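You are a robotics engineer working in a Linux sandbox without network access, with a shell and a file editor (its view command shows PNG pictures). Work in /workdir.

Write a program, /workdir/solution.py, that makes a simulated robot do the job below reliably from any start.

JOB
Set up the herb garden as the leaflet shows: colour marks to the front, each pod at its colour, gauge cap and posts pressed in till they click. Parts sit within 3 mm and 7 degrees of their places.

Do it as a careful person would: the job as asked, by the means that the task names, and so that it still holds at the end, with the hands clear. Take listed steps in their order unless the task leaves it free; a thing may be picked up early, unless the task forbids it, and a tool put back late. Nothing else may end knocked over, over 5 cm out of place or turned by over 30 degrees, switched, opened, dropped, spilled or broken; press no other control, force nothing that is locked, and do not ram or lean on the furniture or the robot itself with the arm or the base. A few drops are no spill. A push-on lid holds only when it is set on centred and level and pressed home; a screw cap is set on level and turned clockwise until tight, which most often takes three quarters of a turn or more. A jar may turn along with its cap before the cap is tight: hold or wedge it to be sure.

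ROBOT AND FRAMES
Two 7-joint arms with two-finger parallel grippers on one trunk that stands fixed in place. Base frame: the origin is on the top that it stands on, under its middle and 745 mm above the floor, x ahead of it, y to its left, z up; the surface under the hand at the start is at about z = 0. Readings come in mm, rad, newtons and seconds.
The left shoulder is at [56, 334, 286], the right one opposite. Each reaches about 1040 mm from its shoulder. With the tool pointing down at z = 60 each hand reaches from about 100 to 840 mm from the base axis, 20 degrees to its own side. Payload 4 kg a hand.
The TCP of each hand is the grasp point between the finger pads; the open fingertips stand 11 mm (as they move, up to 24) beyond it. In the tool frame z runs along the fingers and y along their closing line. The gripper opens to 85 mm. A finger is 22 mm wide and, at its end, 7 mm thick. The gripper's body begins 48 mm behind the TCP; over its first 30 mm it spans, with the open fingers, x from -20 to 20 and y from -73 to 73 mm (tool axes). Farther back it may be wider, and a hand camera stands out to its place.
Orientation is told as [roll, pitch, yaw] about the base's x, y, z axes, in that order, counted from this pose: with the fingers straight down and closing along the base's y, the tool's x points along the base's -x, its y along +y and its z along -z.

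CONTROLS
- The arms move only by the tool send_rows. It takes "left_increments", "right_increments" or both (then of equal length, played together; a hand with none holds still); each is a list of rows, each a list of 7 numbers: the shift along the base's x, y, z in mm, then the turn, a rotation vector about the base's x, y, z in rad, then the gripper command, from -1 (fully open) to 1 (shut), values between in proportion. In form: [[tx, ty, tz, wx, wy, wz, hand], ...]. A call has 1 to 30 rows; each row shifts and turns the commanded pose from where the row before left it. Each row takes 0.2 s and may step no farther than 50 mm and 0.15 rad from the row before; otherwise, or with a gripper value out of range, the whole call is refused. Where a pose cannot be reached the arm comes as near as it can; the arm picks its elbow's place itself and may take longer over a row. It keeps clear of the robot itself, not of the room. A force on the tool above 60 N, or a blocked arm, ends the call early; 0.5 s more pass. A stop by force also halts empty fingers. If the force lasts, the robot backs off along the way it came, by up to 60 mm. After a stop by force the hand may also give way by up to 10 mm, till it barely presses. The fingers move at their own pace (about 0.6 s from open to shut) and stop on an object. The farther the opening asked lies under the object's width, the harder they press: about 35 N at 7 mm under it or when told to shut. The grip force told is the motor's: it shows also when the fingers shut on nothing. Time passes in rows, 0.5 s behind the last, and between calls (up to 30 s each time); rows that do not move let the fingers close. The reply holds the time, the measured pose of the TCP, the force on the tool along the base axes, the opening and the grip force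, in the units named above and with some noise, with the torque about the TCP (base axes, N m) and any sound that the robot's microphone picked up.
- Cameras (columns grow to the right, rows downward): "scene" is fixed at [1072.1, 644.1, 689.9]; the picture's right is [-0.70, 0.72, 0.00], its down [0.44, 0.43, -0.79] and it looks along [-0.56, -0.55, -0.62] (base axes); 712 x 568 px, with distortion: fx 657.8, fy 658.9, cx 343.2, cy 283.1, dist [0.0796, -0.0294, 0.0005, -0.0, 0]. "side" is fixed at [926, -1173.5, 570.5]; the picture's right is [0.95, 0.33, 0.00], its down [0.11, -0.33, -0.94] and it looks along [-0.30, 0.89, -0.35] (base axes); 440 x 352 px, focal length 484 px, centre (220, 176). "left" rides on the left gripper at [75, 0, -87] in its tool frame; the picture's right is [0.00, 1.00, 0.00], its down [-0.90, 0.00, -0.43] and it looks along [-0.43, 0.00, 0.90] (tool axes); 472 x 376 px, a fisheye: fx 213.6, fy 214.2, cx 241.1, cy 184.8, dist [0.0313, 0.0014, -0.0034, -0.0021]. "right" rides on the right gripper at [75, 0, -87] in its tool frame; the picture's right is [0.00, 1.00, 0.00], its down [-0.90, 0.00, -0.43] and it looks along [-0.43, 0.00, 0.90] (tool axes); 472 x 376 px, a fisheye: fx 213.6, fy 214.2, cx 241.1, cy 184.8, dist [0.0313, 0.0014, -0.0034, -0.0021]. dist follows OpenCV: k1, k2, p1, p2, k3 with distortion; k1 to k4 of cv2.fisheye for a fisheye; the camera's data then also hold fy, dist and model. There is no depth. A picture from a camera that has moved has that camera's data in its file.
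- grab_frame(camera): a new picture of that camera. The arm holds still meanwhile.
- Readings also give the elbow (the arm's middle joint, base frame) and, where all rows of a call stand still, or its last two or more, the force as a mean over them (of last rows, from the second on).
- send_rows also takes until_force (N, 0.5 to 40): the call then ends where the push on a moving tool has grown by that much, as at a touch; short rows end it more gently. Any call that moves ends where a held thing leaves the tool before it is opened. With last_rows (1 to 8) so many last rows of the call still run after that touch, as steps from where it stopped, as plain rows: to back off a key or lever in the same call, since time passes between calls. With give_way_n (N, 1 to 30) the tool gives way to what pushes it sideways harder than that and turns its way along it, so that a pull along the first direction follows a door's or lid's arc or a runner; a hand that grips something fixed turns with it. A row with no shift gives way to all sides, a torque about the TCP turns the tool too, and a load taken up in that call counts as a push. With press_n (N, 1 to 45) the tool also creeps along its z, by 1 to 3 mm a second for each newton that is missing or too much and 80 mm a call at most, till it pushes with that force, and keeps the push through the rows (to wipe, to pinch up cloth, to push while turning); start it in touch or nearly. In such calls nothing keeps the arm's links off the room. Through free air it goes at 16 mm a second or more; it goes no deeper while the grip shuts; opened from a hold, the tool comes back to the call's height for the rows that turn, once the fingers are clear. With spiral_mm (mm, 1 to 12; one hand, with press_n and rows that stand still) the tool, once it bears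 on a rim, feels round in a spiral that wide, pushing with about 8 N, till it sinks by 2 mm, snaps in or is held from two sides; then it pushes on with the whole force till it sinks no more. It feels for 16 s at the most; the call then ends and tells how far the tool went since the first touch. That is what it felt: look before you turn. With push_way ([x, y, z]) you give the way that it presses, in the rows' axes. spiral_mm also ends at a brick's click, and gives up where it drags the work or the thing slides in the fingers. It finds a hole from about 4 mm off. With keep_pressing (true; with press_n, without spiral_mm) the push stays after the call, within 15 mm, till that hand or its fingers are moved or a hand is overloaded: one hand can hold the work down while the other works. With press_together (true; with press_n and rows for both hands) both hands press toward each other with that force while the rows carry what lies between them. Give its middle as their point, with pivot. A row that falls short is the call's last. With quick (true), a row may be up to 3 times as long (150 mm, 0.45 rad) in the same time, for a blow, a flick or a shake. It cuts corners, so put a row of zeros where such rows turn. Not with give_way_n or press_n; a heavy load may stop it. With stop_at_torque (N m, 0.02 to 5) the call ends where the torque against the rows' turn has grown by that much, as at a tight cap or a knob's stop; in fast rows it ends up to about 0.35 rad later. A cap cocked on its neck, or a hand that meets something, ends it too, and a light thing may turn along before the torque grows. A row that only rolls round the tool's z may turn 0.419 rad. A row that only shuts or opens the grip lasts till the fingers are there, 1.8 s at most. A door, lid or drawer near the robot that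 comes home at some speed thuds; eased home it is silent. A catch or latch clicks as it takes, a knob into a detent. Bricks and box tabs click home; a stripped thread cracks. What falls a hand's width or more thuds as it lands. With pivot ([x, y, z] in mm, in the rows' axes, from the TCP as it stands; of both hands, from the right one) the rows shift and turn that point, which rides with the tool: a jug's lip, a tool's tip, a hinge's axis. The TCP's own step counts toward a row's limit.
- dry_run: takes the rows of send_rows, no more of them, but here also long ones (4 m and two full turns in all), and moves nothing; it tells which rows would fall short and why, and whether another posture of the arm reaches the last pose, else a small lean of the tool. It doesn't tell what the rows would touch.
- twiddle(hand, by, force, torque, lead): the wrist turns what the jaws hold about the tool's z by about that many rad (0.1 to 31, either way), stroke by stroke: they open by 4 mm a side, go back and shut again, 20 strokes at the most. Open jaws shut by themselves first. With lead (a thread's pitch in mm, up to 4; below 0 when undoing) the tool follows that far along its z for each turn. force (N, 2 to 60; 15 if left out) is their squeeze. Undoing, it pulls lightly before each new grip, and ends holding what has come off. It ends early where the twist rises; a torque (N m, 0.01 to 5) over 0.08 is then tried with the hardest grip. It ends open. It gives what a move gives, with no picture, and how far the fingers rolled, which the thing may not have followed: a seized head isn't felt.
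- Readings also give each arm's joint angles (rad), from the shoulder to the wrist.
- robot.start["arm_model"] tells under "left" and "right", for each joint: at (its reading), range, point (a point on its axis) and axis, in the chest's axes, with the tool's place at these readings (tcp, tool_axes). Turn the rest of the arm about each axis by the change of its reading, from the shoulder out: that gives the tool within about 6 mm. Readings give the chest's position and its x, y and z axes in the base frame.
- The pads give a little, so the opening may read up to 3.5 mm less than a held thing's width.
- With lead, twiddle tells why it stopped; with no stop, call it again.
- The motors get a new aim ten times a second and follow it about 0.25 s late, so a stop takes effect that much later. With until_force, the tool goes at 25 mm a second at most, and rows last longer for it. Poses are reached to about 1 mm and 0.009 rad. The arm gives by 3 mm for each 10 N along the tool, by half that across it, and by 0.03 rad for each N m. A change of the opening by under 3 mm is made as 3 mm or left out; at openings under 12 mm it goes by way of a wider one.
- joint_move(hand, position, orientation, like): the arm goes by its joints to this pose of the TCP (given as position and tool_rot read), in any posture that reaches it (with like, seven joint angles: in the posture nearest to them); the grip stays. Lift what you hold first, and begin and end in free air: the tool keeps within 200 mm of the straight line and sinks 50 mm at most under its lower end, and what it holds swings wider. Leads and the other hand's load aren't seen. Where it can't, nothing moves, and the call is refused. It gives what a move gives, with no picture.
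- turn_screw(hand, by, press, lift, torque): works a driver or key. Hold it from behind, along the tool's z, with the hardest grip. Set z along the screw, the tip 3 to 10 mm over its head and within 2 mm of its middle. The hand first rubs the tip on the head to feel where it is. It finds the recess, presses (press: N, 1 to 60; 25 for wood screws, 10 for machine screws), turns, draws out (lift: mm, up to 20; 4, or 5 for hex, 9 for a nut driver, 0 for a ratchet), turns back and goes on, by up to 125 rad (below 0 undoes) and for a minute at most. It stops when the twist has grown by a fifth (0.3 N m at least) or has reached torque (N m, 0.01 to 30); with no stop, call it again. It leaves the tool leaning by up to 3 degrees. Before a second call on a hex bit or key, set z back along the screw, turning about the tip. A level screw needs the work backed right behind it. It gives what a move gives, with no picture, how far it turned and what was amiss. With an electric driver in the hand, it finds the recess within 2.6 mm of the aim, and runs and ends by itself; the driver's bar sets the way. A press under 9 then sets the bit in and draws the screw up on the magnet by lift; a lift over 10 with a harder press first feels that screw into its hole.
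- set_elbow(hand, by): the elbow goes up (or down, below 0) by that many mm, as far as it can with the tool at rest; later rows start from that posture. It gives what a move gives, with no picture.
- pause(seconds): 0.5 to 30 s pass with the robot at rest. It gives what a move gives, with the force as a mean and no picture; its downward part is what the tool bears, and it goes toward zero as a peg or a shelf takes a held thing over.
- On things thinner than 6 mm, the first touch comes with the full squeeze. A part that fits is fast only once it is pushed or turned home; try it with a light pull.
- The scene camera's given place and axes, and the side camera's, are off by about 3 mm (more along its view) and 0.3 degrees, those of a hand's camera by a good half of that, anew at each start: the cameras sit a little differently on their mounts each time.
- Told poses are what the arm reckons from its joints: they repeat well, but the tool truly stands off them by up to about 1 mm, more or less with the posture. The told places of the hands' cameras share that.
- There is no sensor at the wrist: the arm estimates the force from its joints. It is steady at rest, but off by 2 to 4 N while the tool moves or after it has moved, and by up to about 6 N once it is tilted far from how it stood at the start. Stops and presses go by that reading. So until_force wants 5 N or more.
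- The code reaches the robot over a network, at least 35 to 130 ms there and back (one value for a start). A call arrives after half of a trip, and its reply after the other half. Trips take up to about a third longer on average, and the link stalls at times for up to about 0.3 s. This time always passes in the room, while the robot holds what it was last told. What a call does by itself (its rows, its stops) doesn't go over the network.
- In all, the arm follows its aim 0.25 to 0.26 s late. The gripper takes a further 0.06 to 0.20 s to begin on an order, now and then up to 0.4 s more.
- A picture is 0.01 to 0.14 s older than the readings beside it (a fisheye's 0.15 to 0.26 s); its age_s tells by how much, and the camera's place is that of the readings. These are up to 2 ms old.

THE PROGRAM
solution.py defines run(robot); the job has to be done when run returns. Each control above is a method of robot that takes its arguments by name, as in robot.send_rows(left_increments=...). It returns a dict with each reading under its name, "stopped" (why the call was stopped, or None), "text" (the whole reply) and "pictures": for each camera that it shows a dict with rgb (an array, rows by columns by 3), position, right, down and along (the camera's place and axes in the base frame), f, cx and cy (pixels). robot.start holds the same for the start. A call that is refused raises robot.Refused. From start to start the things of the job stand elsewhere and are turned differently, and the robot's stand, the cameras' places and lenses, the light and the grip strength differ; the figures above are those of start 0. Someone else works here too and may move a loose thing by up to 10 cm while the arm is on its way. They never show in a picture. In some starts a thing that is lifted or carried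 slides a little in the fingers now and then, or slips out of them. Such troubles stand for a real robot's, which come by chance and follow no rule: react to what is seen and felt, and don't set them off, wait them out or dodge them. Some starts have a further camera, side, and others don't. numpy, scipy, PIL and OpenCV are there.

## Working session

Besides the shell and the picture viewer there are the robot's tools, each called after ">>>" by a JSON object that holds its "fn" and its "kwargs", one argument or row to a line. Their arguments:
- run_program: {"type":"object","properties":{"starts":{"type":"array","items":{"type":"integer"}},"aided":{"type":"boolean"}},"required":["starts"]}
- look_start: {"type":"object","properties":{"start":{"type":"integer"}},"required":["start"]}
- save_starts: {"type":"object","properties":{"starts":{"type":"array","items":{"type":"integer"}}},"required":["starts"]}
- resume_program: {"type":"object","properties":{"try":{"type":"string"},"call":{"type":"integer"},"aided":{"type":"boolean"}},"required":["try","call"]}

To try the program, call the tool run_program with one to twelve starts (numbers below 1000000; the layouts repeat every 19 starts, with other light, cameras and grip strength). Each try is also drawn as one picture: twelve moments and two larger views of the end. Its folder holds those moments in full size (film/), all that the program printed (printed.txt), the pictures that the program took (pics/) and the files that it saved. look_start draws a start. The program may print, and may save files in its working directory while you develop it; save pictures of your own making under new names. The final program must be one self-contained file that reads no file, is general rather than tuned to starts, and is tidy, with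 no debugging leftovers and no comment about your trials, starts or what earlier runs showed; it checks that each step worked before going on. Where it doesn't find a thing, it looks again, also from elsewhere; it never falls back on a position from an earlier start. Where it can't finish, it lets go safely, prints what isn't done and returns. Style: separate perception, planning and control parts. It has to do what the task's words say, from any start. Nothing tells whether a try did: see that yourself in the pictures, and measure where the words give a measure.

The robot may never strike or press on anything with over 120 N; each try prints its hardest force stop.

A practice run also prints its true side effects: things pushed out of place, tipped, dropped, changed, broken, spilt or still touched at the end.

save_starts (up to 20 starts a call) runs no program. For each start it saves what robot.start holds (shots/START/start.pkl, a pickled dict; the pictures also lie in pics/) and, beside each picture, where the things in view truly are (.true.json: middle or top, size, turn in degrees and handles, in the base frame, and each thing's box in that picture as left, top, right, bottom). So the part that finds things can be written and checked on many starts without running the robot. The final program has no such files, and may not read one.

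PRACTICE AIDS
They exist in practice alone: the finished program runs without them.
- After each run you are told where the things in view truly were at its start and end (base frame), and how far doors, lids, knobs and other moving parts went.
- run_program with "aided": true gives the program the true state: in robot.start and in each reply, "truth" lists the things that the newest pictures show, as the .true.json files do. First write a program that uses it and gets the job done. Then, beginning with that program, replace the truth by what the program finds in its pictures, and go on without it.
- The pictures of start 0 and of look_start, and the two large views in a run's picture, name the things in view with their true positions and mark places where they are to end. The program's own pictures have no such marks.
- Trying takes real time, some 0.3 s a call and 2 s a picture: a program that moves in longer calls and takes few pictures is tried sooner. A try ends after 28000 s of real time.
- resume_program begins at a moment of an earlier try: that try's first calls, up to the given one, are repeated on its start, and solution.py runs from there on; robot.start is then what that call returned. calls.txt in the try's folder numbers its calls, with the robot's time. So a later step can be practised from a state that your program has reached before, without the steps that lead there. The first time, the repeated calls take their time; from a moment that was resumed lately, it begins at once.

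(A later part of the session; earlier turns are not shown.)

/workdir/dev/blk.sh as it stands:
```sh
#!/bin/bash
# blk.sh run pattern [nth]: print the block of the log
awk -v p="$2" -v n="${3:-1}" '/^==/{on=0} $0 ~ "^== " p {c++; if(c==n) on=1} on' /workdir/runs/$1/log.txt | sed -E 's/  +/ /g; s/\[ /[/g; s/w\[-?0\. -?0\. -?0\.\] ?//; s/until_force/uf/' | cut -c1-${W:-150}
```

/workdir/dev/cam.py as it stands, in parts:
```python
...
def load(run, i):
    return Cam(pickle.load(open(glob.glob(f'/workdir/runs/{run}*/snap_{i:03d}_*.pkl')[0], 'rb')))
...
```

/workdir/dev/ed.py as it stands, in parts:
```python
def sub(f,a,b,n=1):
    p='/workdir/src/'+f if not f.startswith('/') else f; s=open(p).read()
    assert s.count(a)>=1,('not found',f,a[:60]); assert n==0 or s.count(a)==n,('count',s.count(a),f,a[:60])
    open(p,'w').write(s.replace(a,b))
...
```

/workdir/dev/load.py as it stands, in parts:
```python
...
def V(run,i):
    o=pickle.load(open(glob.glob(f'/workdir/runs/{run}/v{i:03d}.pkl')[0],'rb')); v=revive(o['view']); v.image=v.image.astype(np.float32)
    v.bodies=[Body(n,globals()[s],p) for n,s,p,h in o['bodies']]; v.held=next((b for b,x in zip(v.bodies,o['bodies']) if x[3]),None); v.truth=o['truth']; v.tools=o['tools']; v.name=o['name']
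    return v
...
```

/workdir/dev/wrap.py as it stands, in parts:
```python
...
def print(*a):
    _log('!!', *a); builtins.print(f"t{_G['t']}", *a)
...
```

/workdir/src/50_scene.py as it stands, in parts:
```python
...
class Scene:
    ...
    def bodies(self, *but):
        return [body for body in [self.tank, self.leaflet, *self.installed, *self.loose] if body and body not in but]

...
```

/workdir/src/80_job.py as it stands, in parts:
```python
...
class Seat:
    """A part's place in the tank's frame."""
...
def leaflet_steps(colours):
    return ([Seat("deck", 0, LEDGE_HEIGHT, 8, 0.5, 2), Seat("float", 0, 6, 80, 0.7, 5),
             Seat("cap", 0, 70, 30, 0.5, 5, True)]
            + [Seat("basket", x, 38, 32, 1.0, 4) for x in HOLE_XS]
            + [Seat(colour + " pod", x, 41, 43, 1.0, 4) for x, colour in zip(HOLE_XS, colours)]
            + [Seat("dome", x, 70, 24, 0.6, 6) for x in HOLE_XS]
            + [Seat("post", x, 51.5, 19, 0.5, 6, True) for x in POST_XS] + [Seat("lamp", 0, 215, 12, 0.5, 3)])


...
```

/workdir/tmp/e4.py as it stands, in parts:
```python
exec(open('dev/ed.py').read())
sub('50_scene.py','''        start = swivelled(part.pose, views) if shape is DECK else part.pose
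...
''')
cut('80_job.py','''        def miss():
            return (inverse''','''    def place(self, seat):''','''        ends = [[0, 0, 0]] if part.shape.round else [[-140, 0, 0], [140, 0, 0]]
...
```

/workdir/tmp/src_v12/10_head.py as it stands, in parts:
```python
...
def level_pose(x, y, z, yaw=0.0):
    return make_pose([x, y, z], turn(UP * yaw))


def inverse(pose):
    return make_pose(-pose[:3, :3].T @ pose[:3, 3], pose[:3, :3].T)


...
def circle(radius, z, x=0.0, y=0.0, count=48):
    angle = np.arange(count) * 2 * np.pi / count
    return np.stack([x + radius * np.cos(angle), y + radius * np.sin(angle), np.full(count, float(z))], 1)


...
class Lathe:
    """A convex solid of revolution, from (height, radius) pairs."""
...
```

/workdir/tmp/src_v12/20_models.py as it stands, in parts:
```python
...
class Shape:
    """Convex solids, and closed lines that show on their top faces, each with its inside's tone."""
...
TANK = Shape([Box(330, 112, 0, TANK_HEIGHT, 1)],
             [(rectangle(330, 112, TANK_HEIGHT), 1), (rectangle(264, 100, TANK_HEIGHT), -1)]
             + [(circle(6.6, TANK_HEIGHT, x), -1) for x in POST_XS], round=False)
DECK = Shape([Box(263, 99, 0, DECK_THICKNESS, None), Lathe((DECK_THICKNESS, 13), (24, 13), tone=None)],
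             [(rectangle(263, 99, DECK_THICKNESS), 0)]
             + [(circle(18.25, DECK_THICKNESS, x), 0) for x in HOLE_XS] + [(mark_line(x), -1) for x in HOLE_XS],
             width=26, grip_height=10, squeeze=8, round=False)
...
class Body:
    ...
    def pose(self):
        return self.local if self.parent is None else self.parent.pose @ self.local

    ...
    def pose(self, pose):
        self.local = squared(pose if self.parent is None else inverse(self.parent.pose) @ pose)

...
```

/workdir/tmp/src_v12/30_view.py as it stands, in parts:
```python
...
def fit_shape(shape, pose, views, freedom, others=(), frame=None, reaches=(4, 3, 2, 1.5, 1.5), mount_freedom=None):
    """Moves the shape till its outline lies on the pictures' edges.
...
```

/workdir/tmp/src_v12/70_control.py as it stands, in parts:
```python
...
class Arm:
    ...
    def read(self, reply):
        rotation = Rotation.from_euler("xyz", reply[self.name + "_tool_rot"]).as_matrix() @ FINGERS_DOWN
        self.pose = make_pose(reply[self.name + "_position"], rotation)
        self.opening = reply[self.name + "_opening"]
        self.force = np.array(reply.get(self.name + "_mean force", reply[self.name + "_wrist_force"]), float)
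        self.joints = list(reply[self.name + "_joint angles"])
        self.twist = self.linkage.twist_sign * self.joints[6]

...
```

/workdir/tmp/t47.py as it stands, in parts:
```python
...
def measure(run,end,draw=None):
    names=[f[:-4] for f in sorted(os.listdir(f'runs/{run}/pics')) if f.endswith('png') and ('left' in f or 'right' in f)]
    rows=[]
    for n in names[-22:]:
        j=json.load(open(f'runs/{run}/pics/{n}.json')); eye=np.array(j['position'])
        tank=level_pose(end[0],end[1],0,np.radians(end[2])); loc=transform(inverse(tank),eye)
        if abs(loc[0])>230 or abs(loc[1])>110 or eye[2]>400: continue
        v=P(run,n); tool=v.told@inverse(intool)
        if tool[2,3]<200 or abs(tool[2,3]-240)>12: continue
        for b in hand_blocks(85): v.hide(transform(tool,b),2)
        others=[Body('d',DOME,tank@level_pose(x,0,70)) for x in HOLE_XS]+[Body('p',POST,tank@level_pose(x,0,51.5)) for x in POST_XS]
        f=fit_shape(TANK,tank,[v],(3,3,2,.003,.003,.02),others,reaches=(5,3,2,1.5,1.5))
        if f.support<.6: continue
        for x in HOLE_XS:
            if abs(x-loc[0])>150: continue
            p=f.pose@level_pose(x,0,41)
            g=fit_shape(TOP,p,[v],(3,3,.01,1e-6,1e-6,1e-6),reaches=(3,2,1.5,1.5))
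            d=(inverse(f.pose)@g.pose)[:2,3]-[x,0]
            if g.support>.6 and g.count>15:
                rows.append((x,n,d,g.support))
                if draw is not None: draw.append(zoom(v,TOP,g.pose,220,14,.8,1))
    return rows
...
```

View /workdir/tmp/a.png

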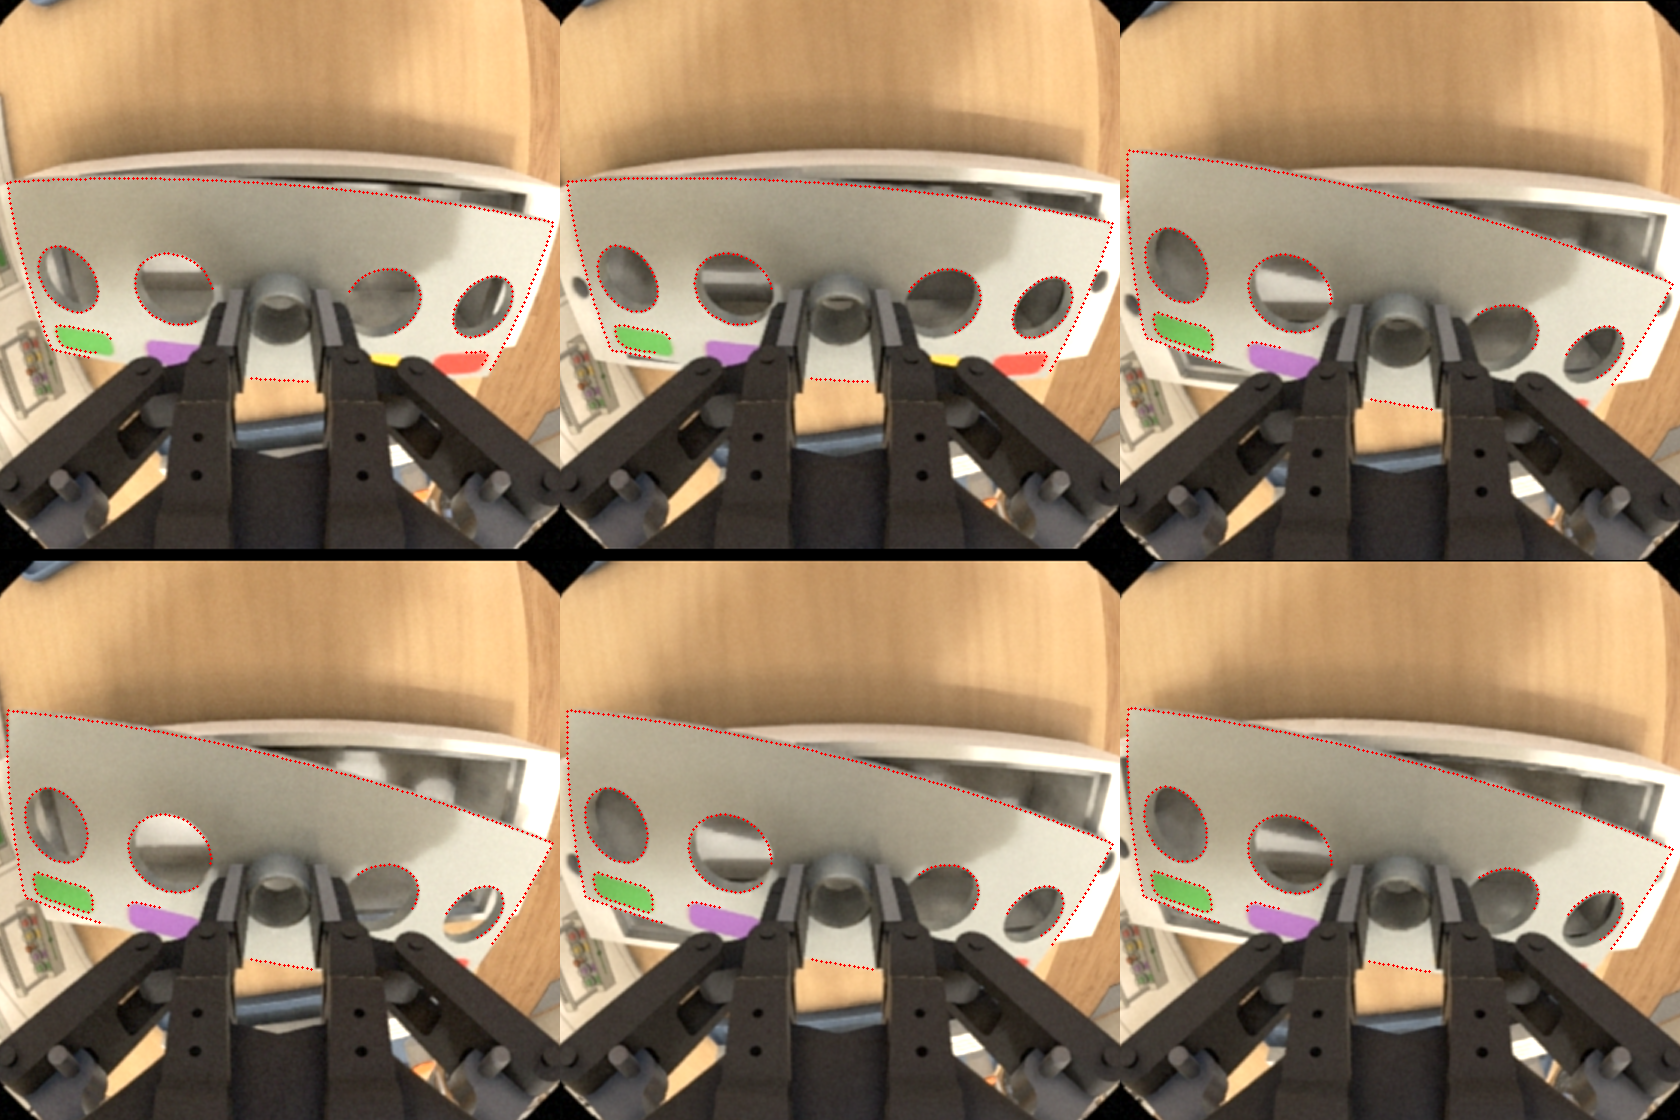

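```bash
cd /workdir; sed -i 's/if tool\[2,3\]<200 or abs(tool\[2,3\]-240)>12: continue/if tool[2,3]<150: continue/; s/or eye\[2\]>400: continue/or eye[2]>460: continue/; s/names\[-22:\]/names[-14:]/; s/for b in hand_blocks(85): v.hide/for b in hand_blocks(85)+hand_blocks(50)+hand_blocks(18): v.hide/' tmp/t47.py; rm tmp/a.png; python3 tmp/t47.py
```

```text
1024 -104:1.2/1.3/0.6  -47:1.0/1.4/0.6/0.7  47:0.6/1.0  104:0.8/0.8/1.1
1025 -104:0.4  -47:0.6/1.1  47:0.4/0.4/0.4  104:1.4/1.4/1.0
1026 -104:0.5/1.0  -47:1.5/1.2  47:0.8  104:1.3/1.5/1.1
1027 -104:1.9/1.9  -47:0.6/0.9/1.3/0.4  47:1.4/1.4/1.4/1.5/1.1/1.2  104:1.9/2.1/2.2/2.0
1028 -104:1.6/1.7/1.1  -47:2.4/2.4/1.3/1.5/1.6/1.2  47:1.9/1.8/0.8/0.9/0.9  104:1.0/0.9/1.1
1029 -104:0.9  -47:1.4/1.6/1.5/0.4  47:0.6/0.5/0.5/0.6  104:0.5/1.0
1030 -104:1.1/1.5/0.9  -47:1.4/1.8/1.3  47:1.0/1.1  104:0.4
1031 -104:1.5/1.1/1.1/1.5  -47:0.0/0.3/0.6/1.0  47:1.9/1.9  104:2.0/1.9/1.8
1032 -104:0.7/0.7/1.0  -47:1.7/1.2/1.5/1.8  47:2.0/2.0/2.1/2.1  104:2.5/2.3/2.3
       -104.0 400_right [ 0.13 -0.65] 0.9
       -47.0 400_right [ 1.41 -0.97] 0.84
       -104.0 409_right [ 0.22 -0.66] 0.86
       -47.0 409_right [ 0.66 -0.98] 0.95
       47.0 430_left [-0.45 -1.99] 0.95
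       104.0 430_left [ 2.08 -1.47] 0.91
       47.0 437_left [-0.43 -1.95] 0.95
       104.0 437_left [ 1.83 -1.47] 0.95
       -104.0 449_right [ 0.25 -0.93] 0.84
       -47.0 449_right [ 1.18 -1.01] 0.96
       47.0 449_right [ 0.14 -2.09] 1.0
       -47.0 454_left [ 1.74 -0.57] 0.87
       47.0 454_left [ 0.09 -2.1 ] 1.0
       104.0 454_left [ 1.85 -1.39] 0.96
1033 -104:0.6/0.7/0.5  -47:0.6/0.5/0.6  47:2.0/2.0  104:0.9/1.1
1034 -104:2.5/2.5/2.3  -47:1.5/1.5/0.9/0.4  47:1.6/1.5/0.8/0.6  104:1.7
       -104.0 413_left [-1.38  2.12] 0.87
       -47.0 413_left [-1.43  0.49] 0.91
       47.0 413_left [-1.5   0.53] 0.95
       -104.0 421_left [-1.33  2.09] 0.83
       -47.0 421_left [-1.44  0.35] 0.96
       47.0 421_left [-1.37  0.56] 0.95
       -104.0 462_left [-0.81  2.13] 0.9
       -47.0 462_left [-0.49  0.71] 0.81
       47.0 462_left [-0.3   0.71] 1.0
       -47.0 467_right [-0.41 -0.04] 0.81
       47.0 467_right [0.02 0.61] 0.96
       104.0 467_right [0.13 1.66] 0.84
1035 -104:1.8/2.0/2.1  -47:0.6/0.7/0.9  47:0.6/0.6/0.9/0.7/0.8/0.9  104:0.3/0.4/0.4
```

View /workdir/tmp/a.png

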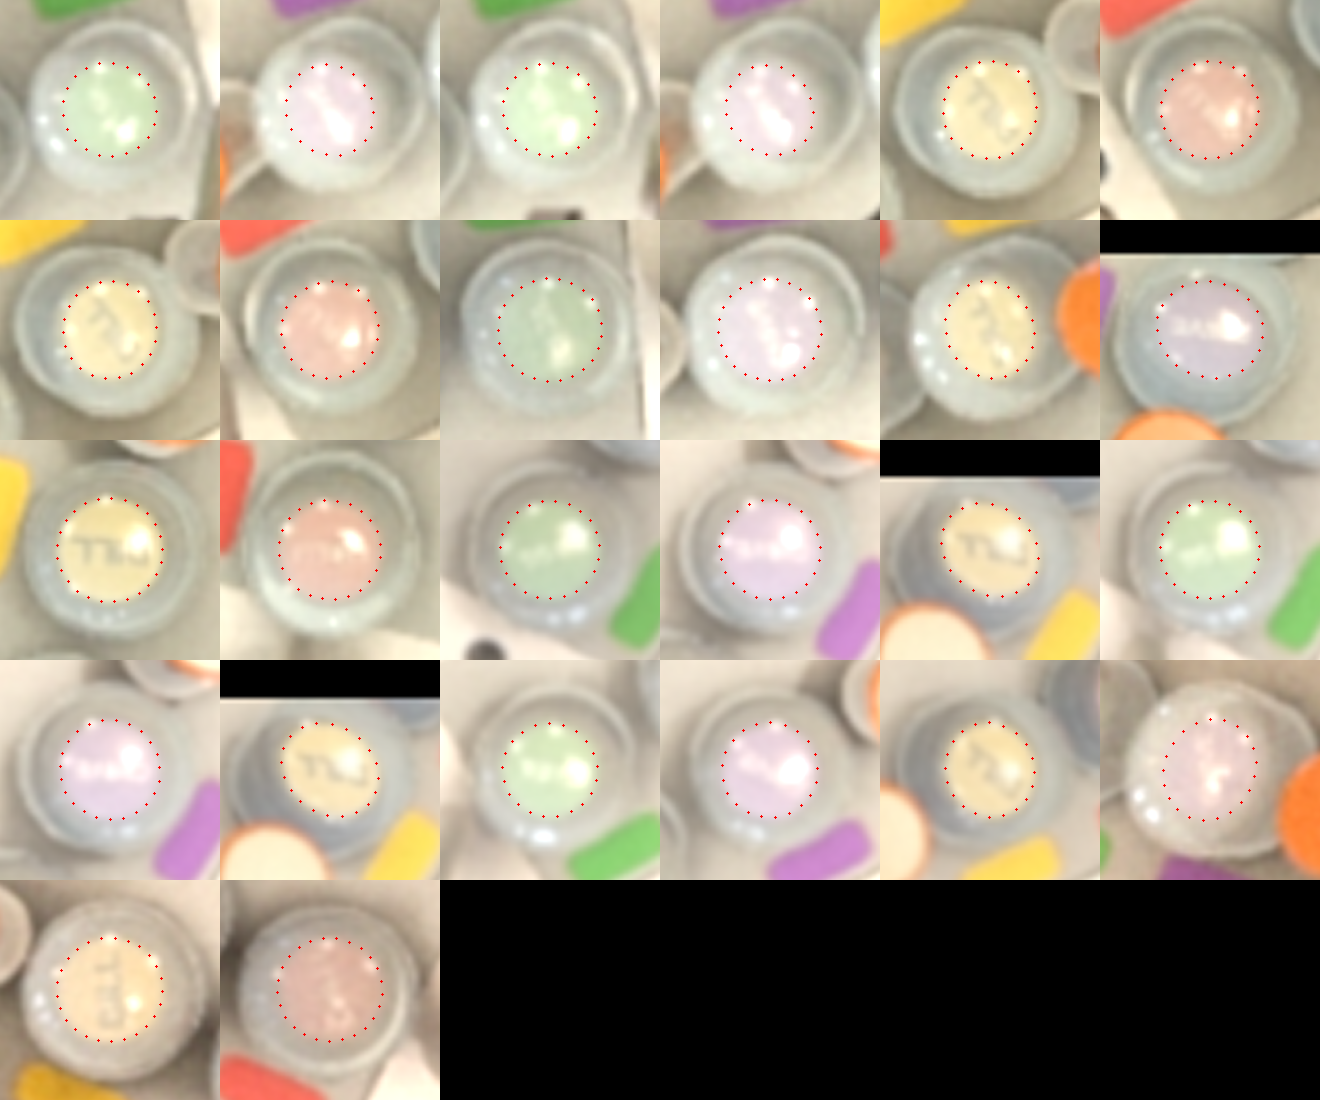

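```bash
cd /workdir; cat > tmp/t48.py <<'EOF'
exec(open('dev/load.py').read())
TOP=Shape([Lathe((53,14.3),(54,14.3),tone=None)],[(circle(14.3,54),0)])
num=lambda s:np.array(re.findall(r'-?\d+\.?\d*',s.split('[')[1].split(']')[0]),float)
rows=[]
for run in [r.split('/')[1] for r in sorted(glob.glob('runs/02[25]_*'))]:
    for blk in open(f'runs/{run}/log.txt').read().split('== ')[1:]:
        w=blk.split()
        if w[1]!='pod': continue
        x=float(w[2]); P_=[num(l) for l in blk.split('\n') if 'part in tank frame' in l]
        pics=[int(n) for n in re.findall(r'pic (\d+) (?:left|right)',blk)]
        if len(P_)<4: continue
        v=V(run,pics[-1]); tank=v.bodies[0]; others=v.bodies[2:]
        f=fit_shape(TANK,tank.pose,[v],(1,1,.5,.002,.002,.01),[b for b in others if b.shape is not DECK],reaches=(3,2,1.5,1.5))
        g=fit_shape(TOP,f.pose@level_pose(x,0,41),[v],(3,3,.01,1e-6,1e-6,1e-6),reaches=(4,3,2,1.5,1.5))
        if f.support<.5 or g.support<.6: continue
        R=tank.pose[:2,:2]; tool=v.tools[v.name][0]; T=tool[:2,:2].T@R
        rows.append([T@(P_[-2][:2]-[x,0]),T@(P_[-1][:2]-[x,0]),T@((inverse(f.pose)@g.pose)[:2,3]-[x,0]),[P_[-1][2],v.name=='left']])
A=np.array(rows); rms=lambda d:np.sqrt((d**2).sum(1).mean()).round(2)
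print(len(A),'pods; tool axes')
for n,d in(('reckoned after settling',A[:,0]),('reckoned at the bottom',A[:,1]),('measured after release',A[:,2]),('measured - reckoned',A[:,2]-A[:,1])):
    print(f'{n:26s} mean',d.mean(0),'sd',d.std(0),'rms',rms(d),'max',np.linalg.norm(d,axis=1).max().round(2))
print('z at bottom',np.percentile(A[:,3,0],[0,10,50,90,100]))
print('corr',[np.corrcoef(A[:,1,i],A[:,2,i])[0,1].round(2) for i in(0,1)])
EOF
python3 tmp/t48.py; W=170 dev/blk.sh 025_start1002 red | tail -22
```

```text
72 pods; tool axes
reckoned after settling    mean [ 0.03 -0.09] sd [0.5  0.41] rms 0.66 max 1.1
reckoned at the bottom     mean [ 0.25 -0.08] sd [0.58 0.47] rms 0.79 max 1.84
measured after release     mean [ 0.3  -0.13] sd [0.62 0.58] rms 0.91 max 1.7
measured - reckoned        mean [ 0.05 -0.05] sd [0.45 0.62] rms 0.76 max 2.05
z at bottom [39.8  40.31 40.9  41.3  42.9 ]
corr [np.float64(0.72), np.float64(0.33)]
 #265 t344.1 l n1 d[0. 0. 0.] -> [589.8, 326.6, 74.2] F[0.6 0.3 -0. ] o28.6/16.8 
 #266 t346.1 l n7 d[0. 0. 55.] -> [589.9, 326.6, 129.8] F[-0.2 0.5 -1.7] o28.6/16.9 
 #268 t348.7 l n10 d[29.7 -328.4 69.3] w[-1. 2. -592.] -> [619.5, -2.1, 198.8] F[1.2 -0.8 -0.8] o28.6/17.2 
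 pic 80 left #269
 true held - belief, tool axes [-0.4 -0.1 0.3] tilt 1 vs 0.2
 pic 81 scene #270
 true held - belief, tool axes [-0.4 -0.1 0.3] tilt 1 vs 0.2
 held 0.67 moved [-0.3 -0.2 -0.4] [0. -1. 0.]
 garden True 0.86/0.84/279 [521. -22. 0.] yaw 11.36 tilt [-0. -0.]
 part in tank frame [103.1 0.8 128.6] yaw -45.43 tilt [3. -4.] 1.25
 #271 t351.6 l n8 d[0. 0. -39.6] {'uf': 8.0} -> [619.5, -1.9, 158.9] F[0.3 -0.6 0.4] o28.6/16.7 
 part in tank frame [103.3 0.7 88.9] yaw -45.36 tilt [4. -4.] 0.0
 part in tank frame [103.3 0.7 88.9] yaw -45.36 tilt [4. -4.] 0.99
 #272 t354.2 l n10 d[0. 0. -49.9] {'uf': 8.0} -> [620.4, -1.3, 111.2] F[0. 1.3 3.3] o28.6/17.3 
 part in tank frame [104.3 1.1 41.2] yaw -45.36 tilt [4. -4.] 0.0
 #273 t355.1 l n1 d[0. 0. 0.] -> [620.3, -1.4, 108.9] F[0.4 0.9 1. ] o37.7/0.1 
 #274 t356.3 l n3 d[0. 0. 31.5] -> [620.0, -1.7, 140.6] F[0.7 0.8 -0.3] o37.7/0.2 
 pic 82 left #275
 pic 83 scene #276
 garden True 0.59/0.52/318 [520.4 -20.1 -0.1] yaw 11.42 tilt [0. -0.]
 seated True red pod colour 0.82 edge [0.62, 0.48] 0.78/0.70/120 [104. 0.6 41.6] yaw -45.00 tilt [0. -4.]
 saved state 11 at call 276
```

```bash
cd /workdir; cat > tmp/e5.py <<'EOF'
exec(open('dev/ed.py').read())
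sub('80_job.py','Seat("basket", x, 38, 32, 1.0, 4)','Seat("basket", x, 38, 32, 0.6, 4)')
sub('80_job.py','x, 41, 43, 1.0, 4)','x, 41, 43, 0.6, 4)')
EOF
python3 tmp/e5.py; dev/build.sh; python3 tmp/lint.py solution.py; diff solution.py tmp/solution_v12.py; cp solution.py tmp/solution_v13.py; rm -rf tmp/src_v13; cp -r src tmp/src_v13
```

```text
2334 solution.py
unused run 2330
2334 lines; >120: 0 max 120
1750,1751c1750,1751
<             + [Seat("basket", x, 38, 32, 0.6, 4) for x in HOLE_XS]
<             + [Seat(colour + " pod", x, 41, 43, 0.6, 4) for x, colour in zip(HOLE_XS, colours)]
---
>             + [Seat("basket", x, 38, 32, 1.0, 4) for x in HOLE_XS]
>             + [Seat(colour + " pod", x, 41, 43, 1.0, 4) for x, colour in zip(HOLE_XS, colours)]
```

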